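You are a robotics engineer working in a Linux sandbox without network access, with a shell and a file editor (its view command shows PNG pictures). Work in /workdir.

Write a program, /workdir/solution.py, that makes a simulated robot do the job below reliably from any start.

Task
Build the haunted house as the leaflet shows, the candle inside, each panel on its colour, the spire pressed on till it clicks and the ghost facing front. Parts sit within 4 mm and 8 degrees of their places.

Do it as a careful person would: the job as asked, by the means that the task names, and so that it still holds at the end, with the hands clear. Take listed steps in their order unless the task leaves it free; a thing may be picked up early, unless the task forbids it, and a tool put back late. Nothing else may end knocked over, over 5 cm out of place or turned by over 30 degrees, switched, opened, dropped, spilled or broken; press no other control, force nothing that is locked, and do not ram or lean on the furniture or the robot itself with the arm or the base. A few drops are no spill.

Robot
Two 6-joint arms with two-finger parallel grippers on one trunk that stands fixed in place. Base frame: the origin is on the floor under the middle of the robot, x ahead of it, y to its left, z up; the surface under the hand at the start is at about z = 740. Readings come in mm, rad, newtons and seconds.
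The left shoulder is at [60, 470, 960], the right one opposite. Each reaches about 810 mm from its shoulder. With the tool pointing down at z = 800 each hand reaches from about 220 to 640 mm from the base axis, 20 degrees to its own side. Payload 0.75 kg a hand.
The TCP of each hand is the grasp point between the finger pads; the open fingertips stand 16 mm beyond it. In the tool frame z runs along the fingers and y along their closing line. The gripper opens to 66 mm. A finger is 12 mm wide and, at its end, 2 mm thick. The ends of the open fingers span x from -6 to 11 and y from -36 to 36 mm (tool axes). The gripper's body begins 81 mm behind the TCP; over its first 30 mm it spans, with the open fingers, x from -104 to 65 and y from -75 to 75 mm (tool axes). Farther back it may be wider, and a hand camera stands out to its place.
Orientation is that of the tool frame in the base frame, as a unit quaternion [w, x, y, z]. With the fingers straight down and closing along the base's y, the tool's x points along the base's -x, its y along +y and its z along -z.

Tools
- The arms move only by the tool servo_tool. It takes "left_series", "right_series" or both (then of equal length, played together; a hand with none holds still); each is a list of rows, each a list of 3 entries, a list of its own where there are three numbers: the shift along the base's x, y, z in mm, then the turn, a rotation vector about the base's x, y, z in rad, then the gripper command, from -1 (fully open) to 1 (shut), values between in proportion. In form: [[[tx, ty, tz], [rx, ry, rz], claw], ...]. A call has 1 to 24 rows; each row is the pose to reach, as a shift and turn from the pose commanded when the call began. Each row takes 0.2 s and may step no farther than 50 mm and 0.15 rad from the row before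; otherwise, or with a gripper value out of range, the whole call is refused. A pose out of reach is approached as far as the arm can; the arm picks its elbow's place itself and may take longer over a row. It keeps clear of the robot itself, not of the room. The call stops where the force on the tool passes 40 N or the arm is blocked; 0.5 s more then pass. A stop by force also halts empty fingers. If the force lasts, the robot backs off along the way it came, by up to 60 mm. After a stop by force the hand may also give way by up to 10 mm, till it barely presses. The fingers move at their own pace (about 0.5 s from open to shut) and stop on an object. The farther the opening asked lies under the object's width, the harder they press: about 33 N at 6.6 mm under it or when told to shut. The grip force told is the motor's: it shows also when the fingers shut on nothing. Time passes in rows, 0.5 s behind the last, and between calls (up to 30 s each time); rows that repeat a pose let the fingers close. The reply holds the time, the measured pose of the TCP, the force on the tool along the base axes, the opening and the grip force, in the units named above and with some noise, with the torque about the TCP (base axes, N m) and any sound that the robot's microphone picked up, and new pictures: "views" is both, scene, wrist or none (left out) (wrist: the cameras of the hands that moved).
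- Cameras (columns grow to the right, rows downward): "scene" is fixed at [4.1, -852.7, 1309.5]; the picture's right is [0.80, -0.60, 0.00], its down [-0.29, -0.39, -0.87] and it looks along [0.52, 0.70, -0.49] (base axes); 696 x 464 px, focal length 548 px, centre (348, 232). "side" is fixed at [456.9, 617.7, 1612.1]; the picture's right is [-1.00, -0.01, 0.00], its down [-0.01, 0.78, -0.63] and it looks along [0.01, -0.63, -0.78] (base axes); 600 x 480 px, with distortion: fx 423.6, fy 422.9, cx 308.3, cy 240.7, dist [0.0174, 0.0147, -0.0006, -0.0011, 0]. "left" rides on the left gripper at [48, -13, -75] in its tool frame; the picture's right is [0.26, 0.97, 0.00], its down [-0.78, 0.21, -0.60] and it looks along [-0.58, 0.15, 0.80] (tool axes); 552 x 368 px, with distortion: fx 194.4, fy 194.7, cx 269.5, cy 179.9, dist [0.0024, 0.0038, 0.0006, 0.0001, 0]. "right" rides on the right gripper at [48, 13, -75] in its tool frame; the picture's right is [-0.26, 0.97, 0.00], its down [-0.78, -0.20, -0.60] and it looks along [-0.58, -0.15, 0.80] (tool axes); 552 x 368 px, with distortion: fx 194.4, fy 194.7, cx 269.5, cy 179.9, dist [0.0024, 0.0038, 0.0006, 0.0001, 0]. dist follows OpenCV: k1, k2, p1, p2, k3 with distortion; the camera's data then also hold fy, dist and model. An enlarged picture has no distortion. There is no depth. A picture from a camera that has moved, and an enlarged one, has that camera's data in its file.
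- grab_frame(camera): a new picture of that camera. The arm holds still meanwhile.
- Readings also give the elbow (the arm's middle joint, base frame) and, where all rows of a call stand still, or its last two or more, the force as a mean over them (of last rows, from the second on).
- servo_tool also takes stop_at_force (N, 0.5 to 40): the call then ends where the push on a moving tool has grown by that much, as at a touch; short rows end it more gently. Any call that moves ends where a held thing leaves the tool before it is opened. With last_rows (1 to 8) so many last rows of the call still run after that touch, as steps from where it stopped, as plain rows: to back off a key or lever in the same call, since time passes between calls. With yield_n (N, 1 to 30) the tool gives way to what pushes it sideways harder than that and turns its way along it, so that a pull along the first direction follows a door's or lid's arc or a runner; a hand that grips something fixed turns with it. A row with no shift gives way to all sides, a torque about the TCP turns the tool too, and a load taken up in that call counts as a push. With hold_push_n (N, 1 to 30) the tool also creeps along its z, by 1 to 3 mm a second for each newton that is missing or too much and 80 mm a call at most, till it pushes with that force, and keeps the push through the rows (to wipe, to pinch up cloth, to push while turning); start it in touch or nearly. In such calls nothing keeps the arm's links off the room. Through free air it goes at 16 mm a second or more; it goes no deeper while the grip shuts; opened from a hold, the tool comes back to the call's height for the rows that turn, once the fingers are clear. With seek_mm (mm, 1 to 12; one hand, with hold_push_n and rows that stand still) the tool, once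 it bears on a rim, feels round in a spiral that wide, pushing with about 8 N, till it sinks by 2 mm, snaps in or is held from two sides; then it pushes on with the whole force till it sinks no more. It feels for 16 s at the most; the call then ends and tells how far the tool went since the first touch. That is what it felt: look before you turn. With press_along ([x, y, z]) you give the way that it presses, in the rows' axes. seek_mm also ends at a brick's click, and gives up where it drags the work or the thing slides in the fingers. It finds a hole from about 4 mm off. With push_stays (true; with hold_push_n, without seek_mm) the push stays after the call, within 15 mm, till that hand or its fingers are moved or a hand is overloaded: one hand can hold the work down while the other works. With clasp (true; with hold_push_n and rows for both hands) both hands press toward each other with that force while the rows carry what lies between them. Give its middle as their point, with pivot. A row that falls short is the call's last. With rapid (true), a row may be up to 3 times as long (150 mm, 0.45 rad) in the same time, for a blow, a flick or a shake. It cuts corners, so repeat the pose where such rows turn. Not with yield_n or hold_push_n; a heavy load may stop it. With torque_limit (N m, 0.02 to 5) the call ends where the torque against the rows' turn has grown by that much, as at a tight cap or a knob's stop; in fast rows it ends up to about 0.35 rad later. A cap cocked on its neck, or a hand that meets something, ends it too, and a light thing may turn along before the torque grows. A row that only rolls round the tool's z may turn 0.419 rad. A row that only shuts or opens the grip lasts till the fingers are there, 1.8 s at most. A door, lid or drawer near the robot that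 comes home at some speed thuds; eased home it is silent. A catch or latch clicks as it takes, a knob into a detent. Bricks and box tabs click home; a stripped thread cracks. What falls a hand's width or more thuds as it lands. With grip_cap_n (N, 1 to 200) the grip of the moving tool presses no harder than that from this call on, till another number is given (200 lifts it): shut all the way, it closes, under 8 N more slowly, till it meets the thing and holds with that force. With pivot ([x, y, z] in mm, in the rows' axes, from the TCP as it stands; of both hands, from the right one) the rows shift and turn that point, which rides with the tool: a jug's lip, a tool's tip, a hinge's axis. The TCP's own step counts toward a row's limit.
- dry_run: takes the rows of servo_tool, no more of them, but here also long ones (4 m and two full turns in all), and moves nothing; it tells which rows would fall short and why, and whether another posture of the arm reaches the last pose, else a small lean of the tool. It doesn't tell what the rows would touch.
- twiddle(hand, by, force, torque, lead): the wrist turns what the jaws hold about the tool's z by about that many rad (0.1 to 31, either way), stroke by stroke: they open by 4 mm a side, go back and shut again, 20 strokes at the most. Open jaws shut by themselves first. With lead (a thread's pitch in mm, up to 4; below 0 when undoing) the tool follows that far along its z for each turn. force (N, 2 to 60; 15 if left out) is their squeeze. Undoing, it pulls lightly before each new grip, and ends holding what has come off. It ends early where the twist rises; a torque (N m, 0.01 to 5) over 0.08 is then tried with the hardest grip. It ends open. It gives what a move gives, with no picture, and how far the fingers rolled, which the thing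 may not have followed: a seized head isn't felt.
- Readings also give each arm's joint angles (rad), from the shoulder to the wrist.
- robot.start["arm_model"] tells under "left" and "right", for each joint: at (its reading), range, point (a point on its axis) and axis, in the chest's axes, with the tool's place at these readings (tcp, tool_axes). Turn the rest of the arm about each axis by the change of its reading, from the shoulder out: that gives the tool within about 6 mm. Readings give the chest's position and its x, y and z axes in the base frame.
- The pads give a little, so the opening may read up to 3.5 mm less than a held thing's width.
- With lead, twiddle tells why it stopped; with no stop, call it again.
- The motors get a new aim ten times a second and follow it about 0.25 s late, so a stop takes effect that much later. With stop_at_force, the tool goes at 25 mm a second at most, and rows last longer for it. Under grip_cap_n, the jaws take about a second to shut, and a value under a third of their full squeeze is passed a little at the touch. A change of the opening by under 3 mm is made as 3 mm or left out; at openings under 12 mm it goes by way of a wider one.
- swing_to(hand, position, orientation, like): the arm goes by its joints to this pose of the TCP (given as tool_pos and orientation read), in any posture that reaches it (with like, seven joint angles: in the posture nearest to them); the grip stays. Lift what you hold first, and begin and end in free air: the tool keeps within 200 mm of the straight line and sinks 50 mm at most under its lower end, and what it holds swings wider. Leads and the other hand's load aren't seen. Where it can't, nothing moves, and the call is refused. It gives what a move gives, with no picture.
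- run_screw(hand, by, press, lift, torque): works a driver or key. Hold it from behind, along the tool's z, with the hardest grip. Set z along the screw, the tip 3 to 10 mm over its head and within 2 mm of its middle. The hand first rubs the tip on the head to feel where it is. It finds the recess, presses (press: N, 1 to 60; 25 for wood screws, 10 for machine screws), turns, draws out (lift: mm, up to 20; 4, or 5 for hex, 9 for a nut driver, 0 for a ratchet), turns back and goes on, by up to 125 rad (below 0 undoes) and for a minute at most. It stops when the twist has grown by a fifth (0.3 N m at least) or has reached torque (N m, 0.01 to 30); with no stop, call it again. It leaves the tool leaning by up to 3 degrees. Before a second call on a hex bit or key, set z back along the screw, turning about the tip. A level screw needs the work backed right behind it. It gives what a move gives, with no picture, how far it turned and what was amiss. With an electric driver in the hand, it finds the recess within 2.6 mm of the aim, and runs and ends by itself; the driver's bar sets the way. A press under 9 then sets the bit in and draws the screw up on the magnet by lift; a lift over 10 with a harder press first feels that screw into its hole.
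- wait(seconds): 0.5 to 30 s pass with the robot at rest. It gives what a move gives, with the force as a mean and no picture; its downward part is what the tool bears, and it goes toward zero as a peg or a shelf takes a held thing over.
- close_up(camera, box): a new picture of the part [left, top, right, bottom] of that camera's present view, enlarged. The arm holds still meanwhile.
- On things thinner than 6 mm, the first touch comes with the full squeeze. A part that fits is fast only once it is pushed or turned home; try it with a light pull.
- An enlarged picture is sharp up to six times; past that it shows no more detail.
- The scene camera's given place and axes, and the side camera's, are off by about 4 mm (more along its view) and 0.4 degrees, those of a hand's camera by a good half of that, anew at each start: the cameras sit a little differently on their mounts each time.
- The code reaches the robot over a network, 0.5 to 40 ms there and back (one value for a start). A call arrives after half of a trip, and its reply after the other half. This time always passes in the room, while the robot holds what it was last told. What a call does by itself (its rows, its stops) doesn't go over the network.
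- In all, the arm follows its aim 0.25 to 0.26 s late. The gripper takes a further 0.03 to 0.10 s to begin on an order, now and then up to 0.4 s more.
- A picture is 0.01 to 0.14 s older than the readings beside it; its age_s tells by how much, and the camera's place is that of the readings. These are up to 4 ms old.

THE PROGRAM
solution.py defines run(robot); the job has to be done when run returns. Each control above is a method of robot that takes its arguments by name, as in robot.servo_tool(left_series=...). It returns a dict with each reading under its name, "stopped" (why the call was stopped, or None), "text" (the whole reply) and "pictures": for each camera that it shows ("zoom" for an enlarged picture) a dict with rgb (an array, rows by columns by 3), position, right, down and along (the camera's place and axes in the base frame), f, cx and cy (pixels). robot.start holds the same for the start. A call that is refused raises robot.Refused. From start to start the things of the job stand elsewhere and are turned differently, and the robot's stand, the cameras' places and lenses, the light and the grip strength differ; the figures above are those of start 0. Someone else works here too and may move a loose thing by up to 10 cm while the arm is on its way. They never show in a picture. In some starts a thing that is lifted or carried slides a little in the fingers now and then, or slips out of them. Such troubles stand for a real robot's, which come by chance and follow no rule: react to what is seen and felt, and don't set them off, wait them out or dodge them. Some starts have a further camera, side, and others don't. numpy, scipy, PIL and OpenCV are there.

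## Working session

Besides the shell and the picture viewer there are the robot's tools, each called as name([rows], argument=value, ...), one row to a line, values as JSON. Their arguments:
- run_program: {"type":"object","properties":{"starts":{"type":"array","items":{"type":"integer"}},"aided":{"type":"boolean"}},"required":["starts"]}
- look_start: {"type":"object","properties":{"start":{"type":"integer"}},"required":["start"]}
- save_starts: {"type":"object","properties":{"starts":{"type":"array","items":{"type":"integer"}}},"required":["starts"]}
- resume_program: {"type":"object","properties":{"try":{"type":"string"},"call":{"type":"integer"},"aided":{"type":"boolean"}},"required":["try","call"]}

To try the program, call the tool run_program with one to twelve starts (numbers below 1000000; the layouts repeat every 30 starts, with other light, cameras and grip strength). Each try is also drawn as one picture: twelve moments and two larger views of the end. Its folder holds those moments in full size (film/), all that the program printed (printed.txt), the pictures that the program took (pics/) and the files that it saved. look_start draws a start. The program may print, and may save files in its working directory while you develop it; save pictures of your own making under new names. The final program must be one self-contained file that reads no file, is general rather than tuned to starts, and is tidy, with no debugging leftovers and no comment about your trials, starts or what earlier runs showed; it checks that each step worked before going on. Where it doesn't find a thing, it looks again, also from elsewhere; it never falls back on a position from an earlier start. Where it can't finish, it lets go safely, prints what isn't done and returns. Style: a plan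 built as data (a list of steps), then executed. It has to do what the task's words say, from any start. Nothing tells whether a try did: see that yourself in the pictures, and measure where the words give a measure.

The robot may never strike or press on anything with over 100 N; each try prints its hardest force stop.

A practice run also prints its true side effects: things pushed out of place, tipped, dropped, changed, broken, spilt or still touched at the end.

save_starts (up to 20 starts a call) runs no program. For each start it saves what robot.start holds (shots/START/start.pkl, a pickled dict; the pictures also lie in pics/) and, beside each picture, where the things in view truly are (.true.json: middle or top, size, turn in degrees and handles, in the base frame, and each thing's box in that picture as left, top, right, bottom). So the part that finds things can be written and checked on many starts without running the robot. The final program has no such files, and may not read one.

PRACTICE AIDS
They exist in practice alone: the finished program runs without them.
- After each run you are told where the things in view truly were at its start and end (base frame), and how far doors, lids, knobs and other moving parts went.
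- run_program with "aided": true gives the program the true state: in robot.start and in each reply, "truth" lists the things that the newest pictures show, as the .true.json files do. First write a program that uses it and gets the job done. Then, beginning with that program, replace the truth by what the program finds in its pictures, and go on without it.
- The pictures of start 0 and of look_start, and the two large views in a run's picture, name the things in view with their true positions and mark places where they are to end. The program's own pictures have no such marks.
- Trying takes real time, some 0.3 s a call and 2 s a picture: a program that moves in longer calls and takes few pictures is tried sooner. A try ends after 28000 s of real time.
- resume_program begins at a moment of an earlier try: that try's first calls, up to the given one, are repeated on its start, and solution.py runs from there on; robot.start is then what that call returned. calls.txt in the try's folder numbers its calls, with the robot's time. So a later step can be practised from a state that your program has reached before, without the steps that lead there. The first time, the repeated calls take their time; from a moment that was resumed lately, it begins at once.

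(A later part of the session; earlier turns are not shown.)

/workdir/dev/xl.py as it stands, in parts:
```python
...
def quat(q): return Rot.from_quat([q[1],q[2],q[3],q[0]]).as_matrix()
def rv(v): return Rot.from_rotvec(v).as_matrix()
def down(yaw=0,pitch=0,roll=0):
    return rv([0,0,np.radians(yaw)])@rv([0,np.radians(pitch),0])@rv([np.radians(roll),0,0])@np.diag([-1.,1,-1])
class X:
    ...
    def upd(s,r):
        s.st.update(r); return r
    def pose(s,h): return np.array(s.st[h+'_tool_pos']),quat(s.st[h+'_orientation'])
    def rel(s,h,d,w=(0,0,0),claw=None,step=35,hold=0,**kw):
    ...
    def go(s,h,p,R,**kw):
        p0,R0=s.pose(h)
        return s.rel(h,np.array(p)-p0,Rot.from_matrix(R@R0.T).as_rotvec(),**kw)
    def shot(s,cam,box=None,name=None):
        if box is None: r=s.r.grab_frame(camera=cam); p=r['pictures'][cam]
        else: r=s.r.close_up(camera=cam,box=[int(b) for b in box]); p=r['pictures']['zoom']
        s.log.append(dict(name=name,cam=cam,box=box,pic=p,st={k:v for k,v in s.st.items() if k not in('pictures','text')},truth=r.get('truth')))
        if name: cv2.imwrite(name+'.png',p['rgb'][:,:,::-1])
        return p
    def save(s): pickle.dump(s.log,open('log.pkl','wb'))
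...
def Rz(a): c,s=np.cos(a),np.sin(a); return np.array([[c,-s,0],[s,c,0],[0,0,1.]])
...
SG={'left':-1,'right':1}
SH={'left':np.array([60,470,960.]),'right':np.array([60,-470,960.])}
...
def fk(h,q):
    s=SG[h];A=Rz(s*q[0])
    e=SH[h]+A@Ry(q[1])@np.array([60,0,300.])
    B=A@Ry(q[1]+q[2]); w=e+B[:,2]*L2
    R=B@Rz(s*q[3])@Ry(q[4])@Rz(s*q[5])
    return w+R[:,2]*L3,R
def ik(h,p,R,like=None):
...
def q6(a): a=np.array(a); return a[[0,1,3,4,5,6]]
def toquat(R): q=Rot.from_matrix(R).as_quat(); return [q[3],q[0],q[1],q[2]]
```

View /workdir/v/a.png

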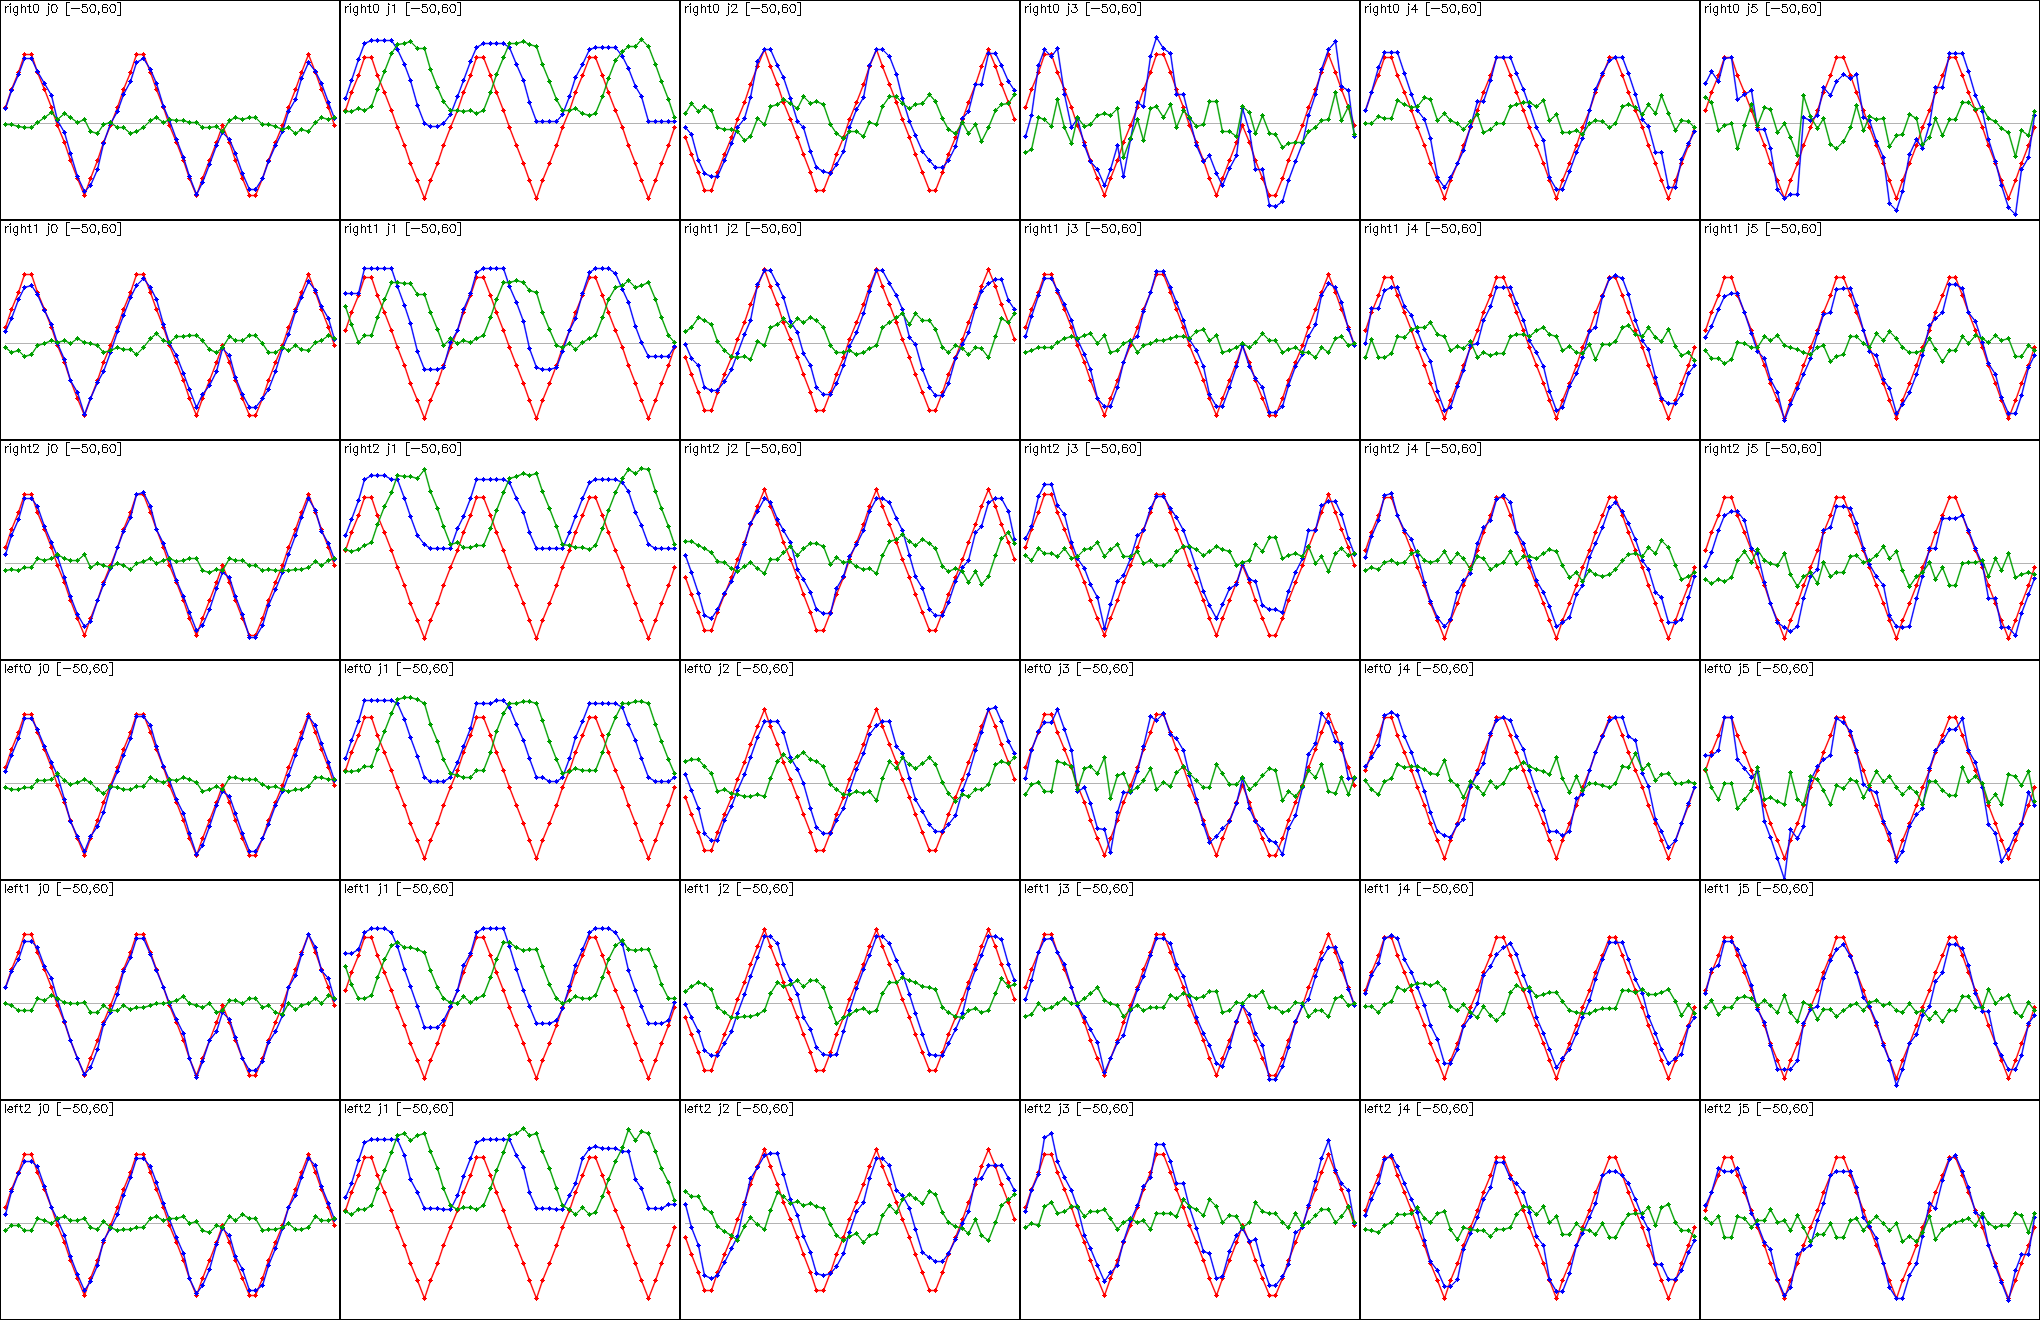

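```bash
cd /workdir; cat > solution.py <<'E'
import sys,time; sys.path.insert(0,'/workdir/dev')
from xl import *
np.set_printoptions(precision=1,suppress=True,linewidth=200)
def run(robot):
    x=X(robot); D=[]
    h='right'; x.go('left',[300,400,1050],down(0))
    p,R=[480,-40,930],down(45,-45)
    r=x.upd(robot.swing_to(hand=h,position=p,orientation=toquat(R)))
    q=ik(h,np.array(p,float),R,q6(r[h+'_joint angles'])); pc,Rc=fk(h,q)
    def to(q,n=1,hold=0,**kw):
        nonlocal pc,Rc
        p1,R1=fk(h,q); d=p1-pc; w=Rot.from_matrix(R1@Rc.T).as_rotvec()
        rows=[[(d*(i+1)/n).tolist(),(w*(i+1)/n).tolist(),-1] for i in range(n)]; rows+=[rows[-1]]*hold
        r=x.upd(robot.servo_tool(right_series=rows,**kw)); pc,Rc=p1,R1
        pm,Rm=x.pose(h)
        return np.r_[pm-pc,1e3*Rot.from_matrix(Rm@Rc.T).as_rotvec(),r[h+'_ft_force'],r['time_s']]
    u=np.array([1,1,-1,1,1,1.])
    for name,st,n,hold,kw in [('zero',0,1,0,{}),('tiny',0.0002,1,0,{}),('s1',0.001,1,0,{}),('s3',0.003,1,0,{}),('s3hold',0.003,1,3,{}),('s3n4',0.003,4,0,{}),('s10',0.01,1,0,{}),('s10n5',0.01,5,0,{}),('s10n5h',0.01,5,3,{}),('sf',0.003,1,0,dict(stop_at_force=30))]:
        q0=ik(h,np.array(p,float),R,q)
        to(q0-0.12*u,4); to(q0-0.05*u,3); q=q0-0.05*u
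        o=[]
        for i in range(14):
            q=q+st*u; o.append(to(q,n,hold,**kw))
        print(name); print(np.array(o).T)
E
```

```text
(no output)
```

run_program(starts=[0])

```text
start 0: the program ran to its end; ended at 180 s after 162 calls; force stops 0; side effects: none; picture: runs/007_start0/film.png
truly, at the start (base frame, mm): haunted house base middle [445.0, -40.0, 761.0], turned -25.0 degrees; battery candle middle [304.0, 161.0, 767.0], turned -84.0 degrees; corner post middle [587.0, -282.0, 810.0], turned -89.0 degrees; corner post middle [588.0, -340.0, 810.0], turned -89.0 degrees; corner post middle [590.0, -398.0, 810.0], turned -89.0 degrees; corner post middle [591.0, -456.0, 810.0], turned -89.0 degrees; door panel middle [546.0, 362.0, 795.0], turned -91.0 degrees; bat panel middle [450.0, 364.0, 795.0], turned -91.0 degrees; cat panel middle [594.0, 362.0, 795.0], turned -91.0 degrees; web panel middle [498.0, 363.0, 795.0], turned -91.0 degrees; ceiling plate middle [331.0, 291.0, 784.0], turned -96.0 degrees; house roof middle [353.0, -418.0, 775.0], turned 167.0 degrees; bare tree middle [595.0, 238.0, 811.0], turned -91.0 degrees; little ghost middle [579.0, -542.0, 773.0], turned -34.0 degrees; picket fence middle [451.0, 240.0, 773.0], turned -91.0 degrees; picket fence middle [523.0, 239.0, 773.0], turned -91.0 degrees
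truly, at the end (base frame, mm): haunted house base middle [445.0, -40.0, 761.0], turned -25.0 degrees; battery candle middle [304.0, 161.0, 767.0], turned -84.0 degrees; corner post middle [587.0, -282.0, 810.0], turned -89.0 degrees; corner post middle [588.0, -340.0, 810.0], turned -89.0 degrees; corner post middle [590.0, -398.0, 810.0], turned -89.0 degrees; corner post middle [591.0, -456.0, 810.0], turned -89.0 degrees; door panel middle [546.0, 362.0, 795.0], turned -91.0 degrees; bat panel middle [450.0, 364.0, 795.0], turned -91.0 degrees; cat panel middle [594.0, 362.0, 795.0], turned -91.0 degrees; web panel middle [498.0, 363.0, 795.0], turned -91.0 degrees; ceiling plate middle [331.0, 291.0, 784.0], turned -96.0 degrees; house roof middle [353.0, -418.0, 775.0], turned 167.0 degrees; bare tree middle [595.0, 238.0, 811.0], turned -91.0 degrees; little ghost middle [579.0, -542.0, 773.0], turned -34.0 degrees; picket fence middle [451.0, 240.0, 773.0], turned -91.0 degrees; picket fence middle [523.0, 239.0, 773.0], turned -91.0 degrees
7  -5.7  -6.   -6.   -5.7  -6.1  -5.9  -5.6  -6.5]
 [ -8.9  -9.7  -8.9  -9.3  -8.1  -8.5  -8.6  -8.3  -8.2  -8.5  -8.8  -9.1  -8.5  -8.8]
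 [ -9.5 -16.8 -13.7 -10.5 -11.4 -13.6 -12.9 -15.6 -11.6 -12.3  -9.2 -11.9 -16.3 -12. ]
 [  7.9   7.2   7.5   6.    9.2  12.9   5.2  10.4   4.6  11.4   2.1   5.9   7.9   5.8]
 [ -2.7  -1.1  -2.8  -1.5  -6.6  -3.2   0.2  -0.1  -0.4  -6.6  -5.6  -1.8  -3.6  -5.3]
 [ -3.1  -2.3  -2.6  -2.8  -2.5  -1.5  -2.1  -3.5  -2.2  -1.9  -2.8  -3.2  -1.   -2.6]
 [ -2.7  -2.9  -4.1  -2.9  -3.3  -2.4  -2.3  -4.8  -3.   -2.4  -3.4  -2.9  -3.4  -4.3]
 [  0.1   0.4  -1.1   0.1   0.4   0.7   0.7  -0.3  -0.1   0.8   0.3  -0.4   0.2  -0.8]
 [114.5 116.  117.5 119.1 120.7 122.4 123.9 125.4 127.  128.5 130.  131.5 133.1 134.6]]
s10n5h
[[ -2.9  -3.6  -2.2  -3.7  -2.6  -2.8  -2.9  -2.4  -2.9  -2.7  -3.4  -3.3  -2.5  -2.4]
 [ -5.   -5.7  -5.2  -5.3  -5.3  -4.9  -4.9  -5.4  -5.4  -4.7  -5.1  -5.8  -4.5  -5.3]
 [ -8.4  -8.5  -8.4  -9.3  -8.   -8.5  -9.   -8.2  -8.3  -8.1  -8.1  -8.2  -9.3  -8.1]
 [ -9.  -10.5 -10.1 -17.6 -12.1 -13.3 -14.9 -14.6 -13.7 -12.9  -7.5 -15.4 -16.3 -17.1]
 [ 10.9   5.8   9.8   8.7   8.9  12.2   7.2  11.7   6.6  11.    9.6   4.5   7.9   6.4]
 [ -6.6  -3.5  -7.9  -4.5  -4.9  -2.5  -2.6  -4.3  -3.1  -4.9  -5.7  -3.   -3.6  -5. ]
 [ -2.8  -2.3  -3.   -2.4  -2.6  -3.1  -2.4  -2.4  -3.3  -2.4  -2.7  -2.3  -1.7  -2.9]
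 [ -2.4  -3.4  -2.9  -3.9  -2.1  -2.2  -3.5  -3.   -3.8  -2.3  -2.   -4.1  -3.2  -3.9]
 [  0.7  -0.6  -0.1  -0.4   0.    0.2  -0.7  -0.5   0.    0.5   0.6  -0.1  -0.8  -0.2]
 [139.1 141.3 143.4 145.5 147.6 149.8 151.9 154.  156.1 158.2 160.4 162.5 164.6 166.7]]
sf
[[ -2.9  -2.6  -2.8  -2.3  -2.7  -3.3  -3.8  -3.3  -1.6  -1.7  -2.8  -2.7  -3.2  -2.7]
 [ -5.3  -5.9  -4.9  -5.1  -5.3  -5.4  -5.7  -6.2  -6.2  -5.9  -5.4  -5.5  -5.2  -5.1]
 [ -7.4  -7.2  -8.2  -7.6  -7.1  -7.4  -8.5  -8.7  -9.1  -8.2  -7.2  -7.9  -8.4  -8.8]
 [-16.4  -9.2 -13.7  -9.  -11.1  -8.1 -11.  -15.8 -11.1 -11.3 -10.9  -7.7 -10.4 -11.9]
 [  5.7   9.6   7.    9.7   6.1   8.    8.8   6.8   9.4   8.5   3.8   7.8   3.7  12.6]
 [ -3.2  -4.8  -0.3  -5.2  -0.2  -5.9  -2.8  -3.2  -8.1  -3.8  -2.5  -5.5  -3.   -4.8]
 [ -3.5  -3.4  -2.4  -3.1  -2.8  -2.   -3.2  -1.4  -4.5  -3.   -1.1  -2.9  -3.   -2.6]
 [ -3.8  -2.   -2.9  -2.5  -2.9  -2.4  -3.5  -3.7  -3.1  -2.6  -2.3  -2.5  -2.8  -3.7]
 [  0.2  -0.1  -0.4  -0.3  -0.3   0.3   0.   -1.   -0.1  -1.3  -0.1   0.5  -0.1   0.6]
 [169.9 170.6 171.6 172.3 173.  173.7 174.4 175.2 175.9 176.6 177.3 178.1 178.8 179.5]]
```

```bash
cd /workdir; grep -A3 -E '^[a-z]' runs/007_start0/printed.txt | grep -v '^--' | head -36
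```

```text
zero
[[ -0.7  -0.6  -0.6  -0.5  -0.5  -0.6  -0.5  -0.5  -0.5  -0.5  -0.5  -0.5  -0.5  -0.4]
 [ -3.8  -3.7  -3.6  -3.4  -3.3  -3.   -2.9  -2.8  -2.7  -2.7  -2.6  -2.5  -2.5  -2.3]
 [-10.4 -10.2 -10.1 -10.1 -10.   -9.8  -9.7  -9.7  -9.7  -9.6  -9.6  -9.6  -9.7  -9.7]
tiny
[[ -1.3  -1.2  -1.   -0.9  -0.9  -0.7  -1.4  -1.4  -1.3  -1.2  -1.3  -1.2  -1.6  -1.5]
 [ -3.9  -3.7  -3.7  -3.7  -3.7  -3.7  -3.2  -3.2  -3.2  -3.3  -3.3  -3.3  -2.6  -2.6]
 [ -8.8  -8.9  -8.7  -8.6  -8.4  -8.3  -8.2  -8.2  -8.1  -8.2  -8.2  -8.1  -8.4  -8.3]
s1
[[ -1.6  -2.   -2.5  -2.4  -2.2  -1.7  -1.7  -1.4  -1.9  -1.9  -2.6  -2.3  -2.   -2.4]
 [ -4.1  -3.6  -2.8  -3.1  -3.4  -3.8  -4.1  -4.5  -3.5  -3.8  -3.4  -3.8  -4.1  -3.6]
 [ -9.   -8.8  -8.8  -8.8  -8.6  -8.   -8.3  -8.1  -8.5  -8.5  -8.8  -8.4  -8.5  -8.2]
s3
[[ -2.2  -2.4  -2.5  -2.5  -3.1  -2.5  -2.4  -2.1  -2.2  -2.9  -3.1  -3.   -2.7  -2.5]
 [ -4.5  -4.9  -5.2  -5.5  -4.7  -5.1  -5.   -4.8  -5.   -5.   -4.4  -4.4  -4.9  -4.8]
 [ -9.2  -8.6  -9.   -8.3  -9.   -9.2  -8.4  -8.7  -7.8  -7.2  -8.8  -9.   -8.1  -8.7]
s3hold
[[ -3.   -2.9  -2.6  -2.7  -2.5  -3.   -2.8  -2.1  -2.5  -2.9  -2.6  -2.9  -3.2  -3.3]
 [ -3.1  -3.5  -4.1  -3.4  -4.4  -4.6  -3.2  -4.   -4.   -4.   -4.9  -5.   -5.   -4.9]
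 [ -9.6  -9.5  -9.1  -9.5  -9.   -9.2  -9.5  -8.5  -8.2  -8.4  -8.4  -7.8  -8.2  -7.7]
s3n4
[[ -3.2  -3.2  -3.2  -2.5  -2.3  -2.4  -2.5  -2.6  -2.1  -3.   -2.7  -3.1  -2.9  -3.5]
 [ -4.2  -4.8  -4.9  -4.7  -5.2  -5.4  -5.5  -5.5  -5.8  -5.2  -4.9  -4.9  -5.4  -4.8]
 [ -9.1  -9.3 -10.1  -9.2  -8.3  -9.1  -8.3  -8.5  -9.4  -9.2  -9.5  -9.2  -8.5  -9.5]
s10
[[ -3.3  -3.3  -3.1  -3.4  -3.5  -4.1  -3.6  -2.6  -3.   -3.   -3.1  -2.7  -3.2  -2.9]
 [ -6.1  -5.6  -5.5  -5.3  -5.2  -5.5  -5.1  -5.6  -5.6  -5.1  -5.   -5.2  -4.8  -5.3]
 [ -9.3  -9.1 -10.4 -10.4 -10.1 -10.4  -9.8  -9.5  -9.5  -8.7  -8.1  -8.2  -8.4  -8.4]
s10n5
[[ -2.5  -3.6  -3.   -3.2  -2.5  -3.4  -2.6  -2.7  -3.1  -3.   -2.7  -1.9  -2.6  -2. ]
 [ -5.1  -5.2  -5.9  -4.7  -6.8  -4.7  -5.7  -6.   -6.   -5.7  -6.1  -5.9  -5.6  -6.5]
 [ -8.9  -9.7  -8.9  -9.3  -8.1  -8.5  -8.6  -8.3  -8.2  -8.5  -8.8  -9.1  -8.5  -8.8]
s10n5h
[[ -2.9  -3.6  -2.2  -3.7  -2.6  -2.8  -2.9  -2.4  -2.9  -2.7  -3.4  -3.3  -2.5  -2.4]
 [ -5.   -5.7  -5.2  -5.3  -5.3  -4.9  -4.9  -5.4  -5.4  -4.7  -5.1  -5.8  -4.5  -5.3]
 [ -8.4  -8.5  -8.4  -9.3  -8.   -8.5  -9.   -8.2  -8.3  -8.1  -8.1  -8.2  -9.3  -8.1]
```

```bash
cd /workdir; cat > solution.py <<'E'
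import sys,time; sys.path.insert(0,'/workdir/dev')
from xl import *
np.set_printoptions(precision=1,suppress=True,linewidth=200)
def run(robot):
    x=X(robot); rng=np.random.default_rng(1)
    b=[t for t in robot.start['truth'] if 'base' in t['name']][0]
    c=np.array(b['centre']); c[2]=770
    x.shot('side',[230,185,410,329],'side')
    for h,other,park in (('right','left',[250,500,1050]),('left','right',[250,-500,1050])):
        x.go(other,park,down(0)); s=SG[h]; n=0
        while n<30:
            az=np.degrees(np.arctan2(*(c-SH[h])[[1,0]]))+rng.uniform(-50,50); R=down(az,-rng.uniform(5,65))@Rz(rng.uniform(-.5,.5))
            d=rng.uniform(140,330); look=R@np.array([-0.25,0,0.97])
            p=c+rng.uniform(-40,40,3)*[1,1,0]-look*d
            q=ik(h,p,R)
            if p[2]<900 or q is None or q[2]<0.6 or q[4]<0.25 or np.abs(q[[3,5]]).max()>2.2: continue
            x.upd(robot.swing_to(hand=h,position=p.tolist(),orientation=toquat(R),like=np.insert(q,2,0).tolist()))
            x.shot(h,[90,0,450,240]); n+=1
            if n%5==0:
                for sg in (1,-1):
                    for dq in (0.1*sg,0):
                        p1,R1=fk(h,q+dq*np.array([1,-.5,-.5,1,1,1])); p0,R0=fk(h,q+(0 if dq else 0.1*sg)*np.array([1,-.5,-.5,1,1,1]))
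                        x.rel(h,p1-p0,Rot.from_matrix(R1@R0.T).as_rotvec())
                    x.shot(h,[90,0,450,240]); x.log[-1]['name']=f'rep{sg}'
    x.save()
    # push test
    h='right'; x.go('left',[250,500,1050],down(0))
    yaw=np.radians(b['yaw']); ey=np.array([-np.sin(yaw),np.cos(yaw),0])
    w=c+40*ey
    R=down(45,-35)
    x.go(h,w+[0,0,100],R,claw=1); x.go(h,w+[0,0,100],R)
    r=x.go(h,w+[0,0,10],R,stop_at_force=10); print(r['stopped'],x.pose(h)[0]-w)
    for i in range(10):
        r=x.rel(h,[-10,0,0]); print(r['stopped'],x.pose(h)[0]-w,r['right_ft_force'])
        if r['stopped']: break
    x.rel(h,[0,0,100])
E
```

```text
(no output)
```

run_program(starts=[0], aided=true)

```text
start 0: the program ran to its end; ended at 187 s after 210 calls; force stops 0; side effects: none; picture: runs/008_start0/film.png
truly, at the start (base frame, mm): haunted house base middle [445.0, -40.0, 761.0], turned -25.0 degrees; battery candle middle [304.0, 161.0, 767.0], turned -84.0 degrees; corner post middle [587.0, -282.0, 810.0], turned -89.0 degrees; corner post middle [588.0, -340.0, 810.0], turned -89.0 degrees; corner post middle [590.0, -398.0, 810.0], turned -89.0 degrees; corner post middle [591.0, -456.0, 810.0], turned -89.0 degrees; door panel middle [546.0, 362.0, 795.0], turned -91.0 degrees; bat panel middle [450.0, 364.0, 795.0], turned -91.0 degrees; cat panel middle [594.0, 362.0, 795.0], turned -91.0 degrees; web panel middle [498.0, 363.0, 795.0], turned -91.0 degrees; ceiling plate middle [331.0, 291.0, 784.0], turned -96.0 degrees; house roof middle [353.0, -418.0, 775.0], turned 167.0 degrees; bare tree middle [595.0, 238.0, 811.0], turned -91.0 degrees; little ghost middle [579.0, -542.0, 773.0], turned -34.0 degrees; picket fence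 middle [451.0, 240.0, 773.0], turned -91.0 degrees; picket fence middle [523.0, 239.0, 773.0], turned -91.0 degrees
truly, at the end (base frame, mm): haunted house base middle [383.0, -43.0, 761.0], turned -22.0 degrees; battery candle middle [304.0, 161.0, 767.0], turned -84.0 degrees; corner post middle [587.0, -282.0, 810.0], turned -89.0 degrees; corner post middle [588.0, -340.0, 810.0], turned -89.0 degrees; corner post middle [590.0, -398.0, 810.0], turned -89.0 degrees; corner post middle [591.0, -456.0, 810.0], turned -89.0 degrees; door panel middle [546.0, 362.0, 795.0], turned -91.0 degrees; bat panel middle [450.0, 364.0, 795.0], turned -91.0 degrees; cat panel middle [594.0, 362.0, 795.0], turned -91.0 degrees; web panel middle [498.0, 363.0, 795.0], turned -91.0 degrees; ceiling plate middle [331.0, 291.0, 784.0], turned -96.0 degrees; house roof middle [353.0, -418.0, 775.0], turned 167.0 degrees; bare tree middle [595.0, 238.0, 811.0], turned -91.0 degrees; little ghost middle [579.0, -542.0, 773.0], turned -34.0 degrees; picket fence middle [451.0, 240.0, 773.0], turned -91.0 degrees; picket fence middle [523.0, 239.0, 773.0], turned -91.0 degrees
None [ 0.4  2.1 14.8]
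None [-8.1 -0.9  5.7] [2.5, 2.3, 2.0]
None [-11.6  -1.9   6.6] [9.4, 6.2, 0.8]
None [-20.2  -2.6   7.8] [9.7, 4.9, 2.2]
None [-29.4  -2.    9.2] [8.6, 2.5, 4.9]
None [-38.3  -3.3  10.1] [7.7, 4.6, 1.8]
None [-47.4  -3.4  10.7] [10.1, 4.6, 2.2]
None [-56.3  -3.9  11.2] [9.3, 3.5, 2.5]
None [-66.2  -3.6  11.6] [9.3, 3.4, 2.5]
None [-75.3  -2.7  11.9] [8.6, 1.2, 2.9]
None [-86.3  -3.1  12.3] [8.5, 3.9, 1.8]
```

```bash
cd /workdir
cat > dev/t3.py <<'E'
import sys;sys.path.insert(0,'dev')
from xl import *;from mont import mont
np.set_printoptions(precision=1,suppress=True,linewidth=200)
L=pickle.load(open('runs/008_start0/log.pkl','rb'))
def rect(x,y,w,h): return np.array([[x-w/2,y-h/2],[x+w/2,y-h/2],[x+w/2,y+h/2],[x-w/2,y+h/2]])
def ell(x,y,a,b,n=32): t=np.arange(n)*2*np.pi/n; return np.c_[x+a*np.cos(t),y+b*np.sin(t)]
G=(100,110,75)
F=[('hole',rect(sx*50,40+sy*50,12.8,12.8),(15,15,12)) for sx in(-1,1) for sy in(-1,1)]
F+=[('or',rect(0,-10,76,10),(235,130,55)),('gr',rect(0,90,76,10),(130,195,80)),('ye',rect(-50,40,10,76),(230,195,60)),('pu',rect(50,40,10,76),(135,85,165))]
F+=[('tree',rect(-108,40,20.8,6.8),(15,15,12)),('gh',rect(106,-26,12.8,12.8),(15,15,12)),('f1',rect(-85,-95,56.8,6.8),(15,15,12)),('f2',rect(85,-95,56.8,6.8),(15,15,12))]
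F+=[('st',ell(x,y,11,8.5),(180,170,155)) for x,y in[(3,-35),(-3,-56),(3,-77),(-3,-98)]]+[('well',ell(0,40,19.8,19.8,48),(45,48,35))]
P=[];T=[];C=[];ID=[]
for k,(n,poly,c) in enumerate(F):
    for e,(a,b) in enumerate(zip(poly,np.roll(poly,-1,0))):
        l=np.linalg.norm(b-a);m=max(1,int(l/2.5))
        for i in range(m):
            if len(poly)==4 and min(i+.5,m-i-.5)*l/m<1.2: continue
            P.append([*(a+(b-a)*(i+.5)/m),0]);T.append([*((b-a)/l),0]);C.append(np.array(c)-G);ID.append((k,e))
P,T,C,ID=map(np.array,(P,T,C,ID));C=C/np.linalg.norm(C,axis=1,keepdims=True)
def pr(p,Tc,X):
    Y=(X-Tc[:3,3])@Tc[:3,:3]; return np.c_[p['cx']+p['f']*Y[:,0]/Y[:,2],p['cy']+p['f']*Y[:,1]/Y[:,2]],Y
def samp(im,u): return cv2.remap(im,u[...,0].astype(np.float32),u[...,1].astype(np.float32),cv2.INTER_LINEAR,borderMode=cv2.BORDER_REPLICATE)
def fit(p,Tb,off=0.5):
    im=p['rgb'].astype(np.float32);H,W=im.shape[:2]
    Tc=np.eye(4);Tc[:3,:3]=np.c_[p['right'],p['down'],p['along']];Tc[:3,3]=p['position']
    U,_,V=np.linalg.svd(Tc[:3,:3]);Tc[:3,:3]=U@V;T0=Tc.copy()
    X=P@Tb[:3,:3].T+Tb[:3,3];D=T@Tb[:3,:3].T
    def geo():
        u,Y=pr(p,Tc,X);t=pr(p,Tc,X+D*.1)[0]-u;t/=np.linalg.norm(t,axis=1,keepdims=True);return u-off,Y,t,np.c_[t[:,1],-t[:,0]]
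    u,Y,t,n=geo()
    b=cv2.GaussianBlur(im,(0,0),3);gx=cv2.Sobel(b,-1,1,0);gy=cv2.Sobel(b,-1,0,1)
    s=np.mgrid[-70:71:3,-70:71:3].reshape(2,-1).T
    uu=u[None,::3]+s[:,None];ins=(uu[...,0]>0)&(uu[...,0]<W)&(uu[...,1]>0)&(uu[...,1]<H)
    sc=(np.clip(((samp(gx,uu)*n[None,::3,:1]+samp(gy,uu)*n[None,::3,1:])*C[None,::3]).sum(-1),-60,60)*ins).sum(1)
    sh=s[sc.argmax()]
    Tc[:3,:3]=Tc[:3,:3]@rv([sh[1]/p['f'],-sh[0]/p['f'],0])
    for R in (12,12,8,6,4,3,2,2):
        u,Y,t,n=geo();k=np.arange(-R-1,R+1.01,.5)
        uu=u[:,None]+k[None,:,None]*n[:,None];pf=sum(samp(im,uu+a*t[:,None]) for a in(-1,0,1))/3
        g=((pf[:,4:]-pf[:,:-4])*C[:,None]).sum(-1);i=g.argmax(1);ok=(i>0)&(i<g.shape[1]-1);i=np.clip(i,1,g.shape[1]-2);ar=np.arange(len(i))
        a,b,c=g[ar,i-1],g[ar,i],g[ar,i+1];d=k[i+2]+.25*(a-c)/(a-2*b+c-1e-9)
        ok&=(b>12)&(u[:,0]>2)&(u[:,0]<W-3)&(u[:,1]>2)&(u[:,1]<H-3)
        gc=p['f']/Y[:,2:]*np.c_[n,-(n*Y[:,:2]).sum(1)/Y[:,2]];J=-np.c_[gc,np.cross(Y,gc)]
        x=np.zeros(6)
        for _ in range(5):
            r=d-J@x;w=ok/(1+(r/(R/4))**2)**2;x=np.linalg.solve(J.T@(J*w[:,None])+1e-6*np.eye(6),J.T@(w*d))
        Tc[:3,3]+=Tc[:3,:3]@x[:3];Tc[:3,:3]=Tc[:3,:3]@rv(x[3:])
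    ok&=abs(r)<1
    return Tc,T0,ok,r,r/np.linalg.norm(gc,axis=1)
Tb=np.eye(4);Tb[:3,:3]=Rz(np.radians(-25));Tb[:3,3]=[445,-40,770]
out=[];RR=[]
for e in L:
    Tc,T0,ok,r,rm=fit(e['pic'],Tb)
    h=e['cam']
    if h=='side': print(h,Tc[:3,3]-T0[:3,3],np.degrees(Rot.from_matrix(Tc[:3,:3]@T0[:3,:3].T).as_rotvec()),ok.sum(),r[ok].std());continue
    Th=np.eye(4);Th[:3,3]=e['st'][h+'_tool_pos'];Th[:3,:3]=quat(e['st'][h+'_orientation'])
    Tt=Tc@np.linalg.inv(T0)@Th
    print(h,e['name'],q6(e['st'][h+'_joint angles']),'dp',Tt[:3,3]-Th[:3,3],'dr',np.degrees(Rot.from_matrix(Tt[:3,:3]@Th[:3,:3].T).as_rotvec()),ok.sum(),round(r[ok].std(),2))
    if ok.sum()>200: out.append((h,q6(e['st'][h+'_joint angles']),Th,T0,Tc,e['name']));RR.append(np.where(ok,rm,np.nan))
pickle.dump(out,open('dev/cal.pkl','wb'))
RR=np.array(RR);np.set_printoptions(precision=2)
for k,f in enumerate(F):
    m=ID[:,0]==k;nn=np.c_[-T[m,1],T[m,0]];r=np.nanmean(RR[:,m],0);g=np.isfinite(r)
    print(f[0],np.linalg.lstsq(np.c_[nn,-nn**2][g],r[g],rcond=None)[0])
E
python3 dev/t3.py 2>&1 | grep -v -i warn
```

```text
side [-0.4  0.9 -0.7] [ 0.  -0.1 -0.1] 661 0.2775074803897669
right None [ 0.9 -0.3  2.4 -0.3  0.4  0. ] dp [ 1.5 -4.8  1.3] dr [ 3.   2.3 -3.1] 615 0.36
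right None [ 1.1 -0.   2.2 -0.6  0.6  0.7] dp [-0.1 -6.  -0.5] dr [ 2.4  2.9 -3.2] 591 0.32
right None [ 1.3 -0.   2.  -0.6  0.9  1.6] dp [-3.4 -8.  -2.7] dr [ 1.4  4.  -2.4] 645 0.32
right None [ 0.8  0.4  1.2  0.1  1.4 -0.8] dp [-0.1  1.8  4.2] dr [ 4.3  2.6 -1.1] 576 0.27
right None [0.8 0.2 1.7 0.1 0.9 0.1] dp [ 1.7 -1.2  4.3] dr [ 3.4  2.5 -2.2] 567 0.26
right rep1 [0.8 0.2 1.7 0.1 0.9 0.1] dp [ 0.8 -1.5  4.4] dr [ 3.6  2.5 -2.2] 561 0.26
right rep-1 [0.8 0.2 1.8 0.1 0.9 0.1] dp [ 1.8 -1.5  4.2] dr [ 3.5  2.4 -2.3] 577 0.27
right None [ 1.2  0.2  1.9 -0.7  0.8  1.8] dp [-2.3 -9.1 -3.3] dr [ 1.6  3.7 -3. ] 563 0.33
right None [ 0.8  0.5  1.4  0.1  1.2 -0.4] dp [0.8 1.3 4. ] dr [ 4.   2.2 -1.9] 555 0.25
right None [ 1.1  0.2  2.  -0.5  0.7  0.7] dp [-1.3 -5.4 -1.2] dr [ 2.4  3.  -3.1] 520 0.31
right None [ 1.3 -0.4  2.4 -0.6  0.7  0.8] dp [-3.5 -5.9 -2.6] dr [ 1.8  3.7 -2.4] 637 0.34
right None [ 1.1 -0.3  2.5 -0.7  0.3  1.3] dp [ 1.9 -7.8 -0.2] dr [ 2.2  2.9 -3.3] 642 0.36
right rep1 [ 1.1 -0.3  2.5 -0.7  0.3  1.2] dp [ 1.9 -7.6  0.3] dr [ 2.2  2.9 -3.3] 646 0.36
right rep-1 [ 1.1 -0.2  2.5 -0.7  0.3  1.2] dp [ 2.2 -7.9  0.2] dr [ 2.2  2.7 -3.5] 621 0.36
right None [ 1.1  0.4  1.5 -0.3  1.1  0.8] dp [-2.6 -3.   0.4] dr [ 2.6  3.6 -2. ] 564 0.32
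right None [ 0.2 -0.   2.1  0.7  1.  -1.9] dp [ 9.1 -1.9  9.3] dr [ 4.4 -0.3 -2.9] 638 0.34
right None [ 0.2  0.3  1.9  0.9  1.  -1.8] dp [12.8 -3.3  9.4] dr [ 4.  -0.3 -3.7] 604 0.32
right None [0.9 0.4 1.1 0.  1.6 0. ] dp [-1.8  0.   2.8] dr [ 3.8  3.  -0.1] 637 0.31
right None [ 0.9 -0.2  2.1  0.   0.7  0.4] dp [ 1.1 -2.7  4.1] dr [ 3.3  2.5 -2.4] 637 0.34
right rep1 [ 0.9 -0.2  2.1  0.1  0.7  0.4] dp [ 0.2 -2.6  3.9] dr [ 3.3  2.6 -2.3] 644 0.34
right rep-1 [ 0.9 -0.2  2.2  0.   0.7  0.4] dp [ 1.2 -3.2  3.3] dr [ 3.3  2.5 -2.5] 637 0.33
right None [ 0.7  0.6  1.1  0.1  1.4 -1.2] dp [-1.3  2.1  4.5] dr [ 4.4  2.5 -1. ] 530 0.26
right None [ 1.   0.1  1.8 -0.3  1.   0.3] dp [-2.6 -2.   0.2] dr [ 3.   3.3 -1.8] 614 0.31
right None [ 1.1  0.1  2.1 -0.5  0.5  1.3] dp [ 0.5 -6.9  1.2] dr [ 2.   3.1 -3.6] 623 0.35
right None [ 0.2  0.2  1.6  0.5  1.2 -1.9] dp [ 5.6 -0.2  8.7] dr [ 5.  -0.1 -2. ] 636 0.33
right None [ 1.   0.3  1.4 -0.   1.3  0.3] dp [-1.6 -0.5  2.7] dr [ 3.3  3.3 -1.1] 605 0.3
right rep1 [ 1.   0.3  1.4 -0.   1.3  0.3] dp [-2.4 -0.4  3.3] dr [ 3.3  3.3 -1.1] 605 0.3
right rep-1 [ 1.   0.3  1.5 -0.   1.3  0.3] dp [-1.6 -0.5  2.8] dr [ 3.3  3.2 -1.4] 606 0.31
right None [ 0.6  0.4  1.2  0.1  1.4 -0.9] dp [0.2 1.8 4. ] dr [ 4.6  2.1 -0.9] 603 0.29
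right None [ 0.7  0.6  1.1  0.1  1.4 -1.2] dp [0.2 2.1 3.9] dr [ 4.6  2.2 -1.5] 573 0.24
right None [ 1.3  0.2  1.5 -0.4  1.3  1.3] dp [-4.5 -4.7 -1.4] dr [ 2.   4.2 -1.4] 581 0.33
right None [ 0.8  0.2  1.5  0.1  1.3 -0.2] dp [-0.4  1.5  4.5] dr [ 4.   2.5 -1.1] 608 0.3
right None [ 1.2  0.1  2.1 -0.7  0.7  1.3] dp [-0.8 -8.3 -2.2] dr [ 1.9  3.3 -3.2] 497 0.34
right rep1 [ 1.2  0.1  2.1 -0.7  0.7  1.3] dp [-1.2 -8.  -2.1] dr [ 2.   3.4 -3.1] 571 0.34
right rep-1 [ 1.2  0.1  2.1 -0.7  0.6  1.3] dp [-0.4 -8.4 -2.1] dr [ 1.9  3.2 -3.3] 491 0.37
right None [ 0.6 -0.2  2.3  0.4  0.6 -1.2] dp [ 4.8 -2.   6.7] dr [ 3.9  1.4 -2.9] 607 0.33
right None [ 0.6  0.1  1.7  0.2  1.  -0.7] dp [1.1 1.3 4.8] dr [ 4.3  1.6 -2. ] 590 0.3
right None [ 0.9  0.1  2.1 -0.1  0.5  0.4] dp [ 2.9 -4.5  2.6] dr [ 2.8  2.4 -3.3] 571 0.31
right None [ 1.1  0.5  0.8 -0.2  1.7  0.7] dp [-2.4 -2.   1.3] dr [2.8 3.6 0.5] 664 0.32
right None [ 0.5 -0.1  2.1  0.5  0.7 -1. ] dp [ 5.9 -1.3  7.4] dr [ 4.   1.1 -2.9] 603 0.32
right rep1 [ 0.5 -0.1  2.1  0.5  0.7 -1. ] dp [ 5.  -1.2  7.6] dr [ 4.2  1.3 -2.8] 600 0.3
right rep-1 [ 0.5 -0.1  2.1  0.5  0.7 -1. ] dp [ 6.1 -2.   6.7] dr [ 3.9  1.  -3.1] 600 0.32
left None [ 1.1  0.   2.2 -0.6  0.4  1.1] dp [-14.5 -13.1   3.9] dr [-2.1 -0.6 -1.4] 657 0.27
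left None [ 1.3  0.4  1.2 -0.3  1.4  1.3] dp [ -6.4 -13.7   0.2] dr [-2.3 -2.   0.3] 646 0.35
left None [ 0.7  0.4  1.3  0.4  1.2 -0.8] dp [-4.7 -5.5 -2.1] dr [-0.1 -2.5  1.7] 664 0.25
left None [ 0.8 -0.1  2.1  0.3  0.6 -0.4] dp [-6.8 -7.3  3.4] dr [-0.9 -2.3  0.7] 660 0.24
left None [ 1.   0.4  1.1 -0.1  1.5  0.6] dp [ -5.2 -11.2  -0.4] dr [-1.5 -2.6  0.8] 644 0.3
left rep1 [ 1.   0.4  1.1 -0.1  1.5  0.6] dp [ -5.4 -11.6   0.6] dr [-1.5 -2.5  0.9] 645 0.31
left rep-1 [ 1.   0.4  1.1 -0.1  1.5  0.6] dp [ -4.6 -11.4  -0.9] dr [-1.3 -2.7  0.8] 626 0.32
left None [ 1.2  0.5  1.3 -0.3  1.1  0.8] dp [ -9.1 -13.2   0.7] dr [-2.2 -1.7 -0.3] 644 0.35
left None [ 1.   0.3  1.9 -0.2  0.4  0.6] dp [-10.  -12.2   3.5] dr [-1.9 -1.6 -0.5] 653 0.31
left None [ 1.1  0.6  1.  -0.3  1.3  0.8] dp [ -7.3 -12.2   0.1] dr [-2.1 -2.3 -0. ] 596 0.34
left None [ 1.2  0.6  1.1 -0.3  1.2  0.5] dp [ -8.2 -13.1  -0.5] dr [-2.1 -2.1 -0.1] 623 0.33
left None [ 0.4  0.   2.1  0.7  0.7 -1.6] dp [-4.8  0.2 -1.9] dr [ 1.2 -1.9  1.5] 602 0.25
left rep1 [ 0.4  0.   2.1  0.8  0.7 -1.7] dp [-4.9  0.2 -2.1] dr [ 1.1 -1.8  1.6] 591 0.25
left rep-1 [ 0.4  0.   2.1  0.7  0.7 -1.6] dp [-4.7  0.8 -2.2] dr [ 1.2 -2.   1.5] 597 0.25
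left None [ 0.9  0.6  0.9  0.   1.5 -0.1] dp [-5.2 -8.8 -1.2] dr [-1.1 -2.7  1.2] 647 0.28
left None [ 1.   0.2  1.8 -0.1  0.7  0.6] dp [ -7.7 -11.8   2.8] dr [-1.7 -2.  -0.2] 619 0.3
left None [0.9 0.5 1.3 0.1 1.  0.1] dp [-5.5 -9.   0.3] dr [-1.  -2.5  0.9] 641 0.32
left None [ 1.   0.5  1.1 -0.1  1.3  0.4] dp [ -6.7 -11.5   0.1] dr [-1.7 -2.5  0.6] 661 0.33
left None [ 1.2  0.4  1.2 -0.2  1.3  1. ] dp [ -7.3 -13.8   0.9] dr [-2.2 -2.   0.3] 662 0.33
left rep1 [ 1.3  0.4  1.2 -0.2  1.4  1. ] dp [ -7.8 -13.5   1.1] dr [-2.3 -1.9  0.3] 662 0.32
left rep-1 [ 1.2  0.4  1.2 -0.3  1.3  1. ] dp [ -7.  -13.4   0.5] dr [-2.2 -2.   0.2] 662 0.32
left None [ 0.5  0.4  1.6  0.6  1.  -1.3] dp [-4.9 -2.3 -3.2] dr [ 1.1 -2.2  1.6] 631 0.24
left None [ 1.1  0.6  1.1 -0.2  1.3  0.5] dp [ -6.7 -11.8  -0.8] dr [-1.9 -2.3  0.4] 642 0.34
left None [ 1.3  0.3  1.4 -0.4  1.2  1.3] dp [ -9.  -12.9   1.5] dr [-2.5 -1.6 -0.7] 611 0.31
left None [ 1.5  0.3  2.  -1.2  0.7  2.1] dp [-18.8 -13.8  -1.7] dr [-1.7  0.9 -2.3] 653 0.32
left None [ 0.5  0.4  1.6  0.6  1.  -0.9] dp [-4.3 -3.5 -2.9] dr [ 0.8 -2.3  1.6] 641 0.25
left rep1 [ 0.5  0.4  1.6  0.6  1.  -0.9] dp [-4.8 -3.4 -2.7] dr [ 0.8 -2.2  1.6] 644 0.25
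left rep-1 [ 0.5  0.4  1.6  0.6  1.  -1. ] dp [-4.5 -3.4 -2.5] dr [ 0.9 -2.3  1.5] 628 0.25
left None [ 1.1  0.4  1.2 -0.2  1.2  0.5] dp [ -7.7 -12.2   0.3] dr [-1.9 -2.3  0.1] 660 0.34
left None [ 1.2  0.5  1.5 -0.4  0.9  0.6] dp [-11.1 -13.7   1.2] dr [-2.3 -1.4 -0.7] 654 0.36
left None [ 1.4  0.3  1.6 -0.6  1.1  1.5] dp [-12.1 -14.8   0.8] dr [-2.6 -1.  -1. ] 655 0.32
left None [ 1.1  0.8  0.7 -0.1  1.6  1. ] dp [ -4.9 -11.1  -1.7] dr [-1.7 -2.5  0.7] 608 0.36
left None [ 0.7  0.7  0.8  0.2  1.6 -1.3] dp [-5.4 -5.2 -3.4] dr [-0.4 -2.9  1.6] 664 0.25
left rep1 [ 0.7  0.7  0.8  0.2  1.6 -1.3] dp [-5.1 -5.2 -2.8] dr [-0.6 -2.8  1.7] 659 0.26
left rep-1 [ 0.7  0.7  0.8  0.2  1.6 -1.3] dp [-4.8 -4.9 -3.3] dr [-0.4 -2.9  1.6] 664 0.26
left None [ 0.8  0.7  0.9  0.2  1.4 -1. ] dp [-5.3 -6.2 -2.7] dr [-0.6 -2.8  1.3] 628 0.27
left None [ 1.4  0.4  1.4 -0.4  1.2  1. ] dp [-10.4 -14.8   0.2] dr [-2.4 -1.5 -0.5] 658 0.31
left None [ 0.7  0.4  1.5  0.3  1.  -0.5] dp [-5.2 -6.6 -0.7] dr [-0.3 -2.5  1.3] 653 0.27
left None [ 1.3  0.5  1.1 -0.3  1.3  1.5] dp [ -7.5 -14.    0.7] dr [-2.4 -1.7 -0.1] 642 0.35
left None [ 1.3  0.8  0.8 -0.4  1.5  1.2] dp [ -6.8 -13.4   0.3] dr [-2.3 -2.1  0.1] 611 0.34
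left rep1 [ 1.3  0.8  0.8 -0.4  1.5  1.2] dp [ -7.  -13.4   0.6] dr [-2.3 -2.   0.1] 606 0.33
left rep-1 [ 1.3  0.8  0.8 -0.4  1.5  1.2] dp [ -6.5 -13.2   0. ] dr [-2.3 -2.1 -0.1] 610 0.37
hole [-0.09 -0.09 -0.18 -0.16]
hole [-0.08 -0.14 -0.17 -0.16]
hole [-0.16 -0.17 -0.16 -0.15]
hole [-0.17 -0.23 -0.19 -0.14]
or [ 0.1  -0.02  0.22  0.2 ]
gr [0.1  0.04 0.18 0.17]
ye [0.06 0.08 0.18 0.23]
pu [ 0.11 -0.03  0.29  0.26]
tree [-0.04 -0.03 -0.09 -0.08]
gh [-0.17  0.53 -0.06 -0.06]
f1 [-0.14 -0.05 -0.04 -0.06]
f2 [-0.15 -0.12 -0.06 -0.09]
st [0.13 0.77 0.05 0.07]
st [0.12 0.72 0.05 0.06]
st [0.13 0.62 0.06 0.06]
st [0.11 0.61 0.07 0.03]
well [-0.13 -0.16 -0.1  -0.06]
```

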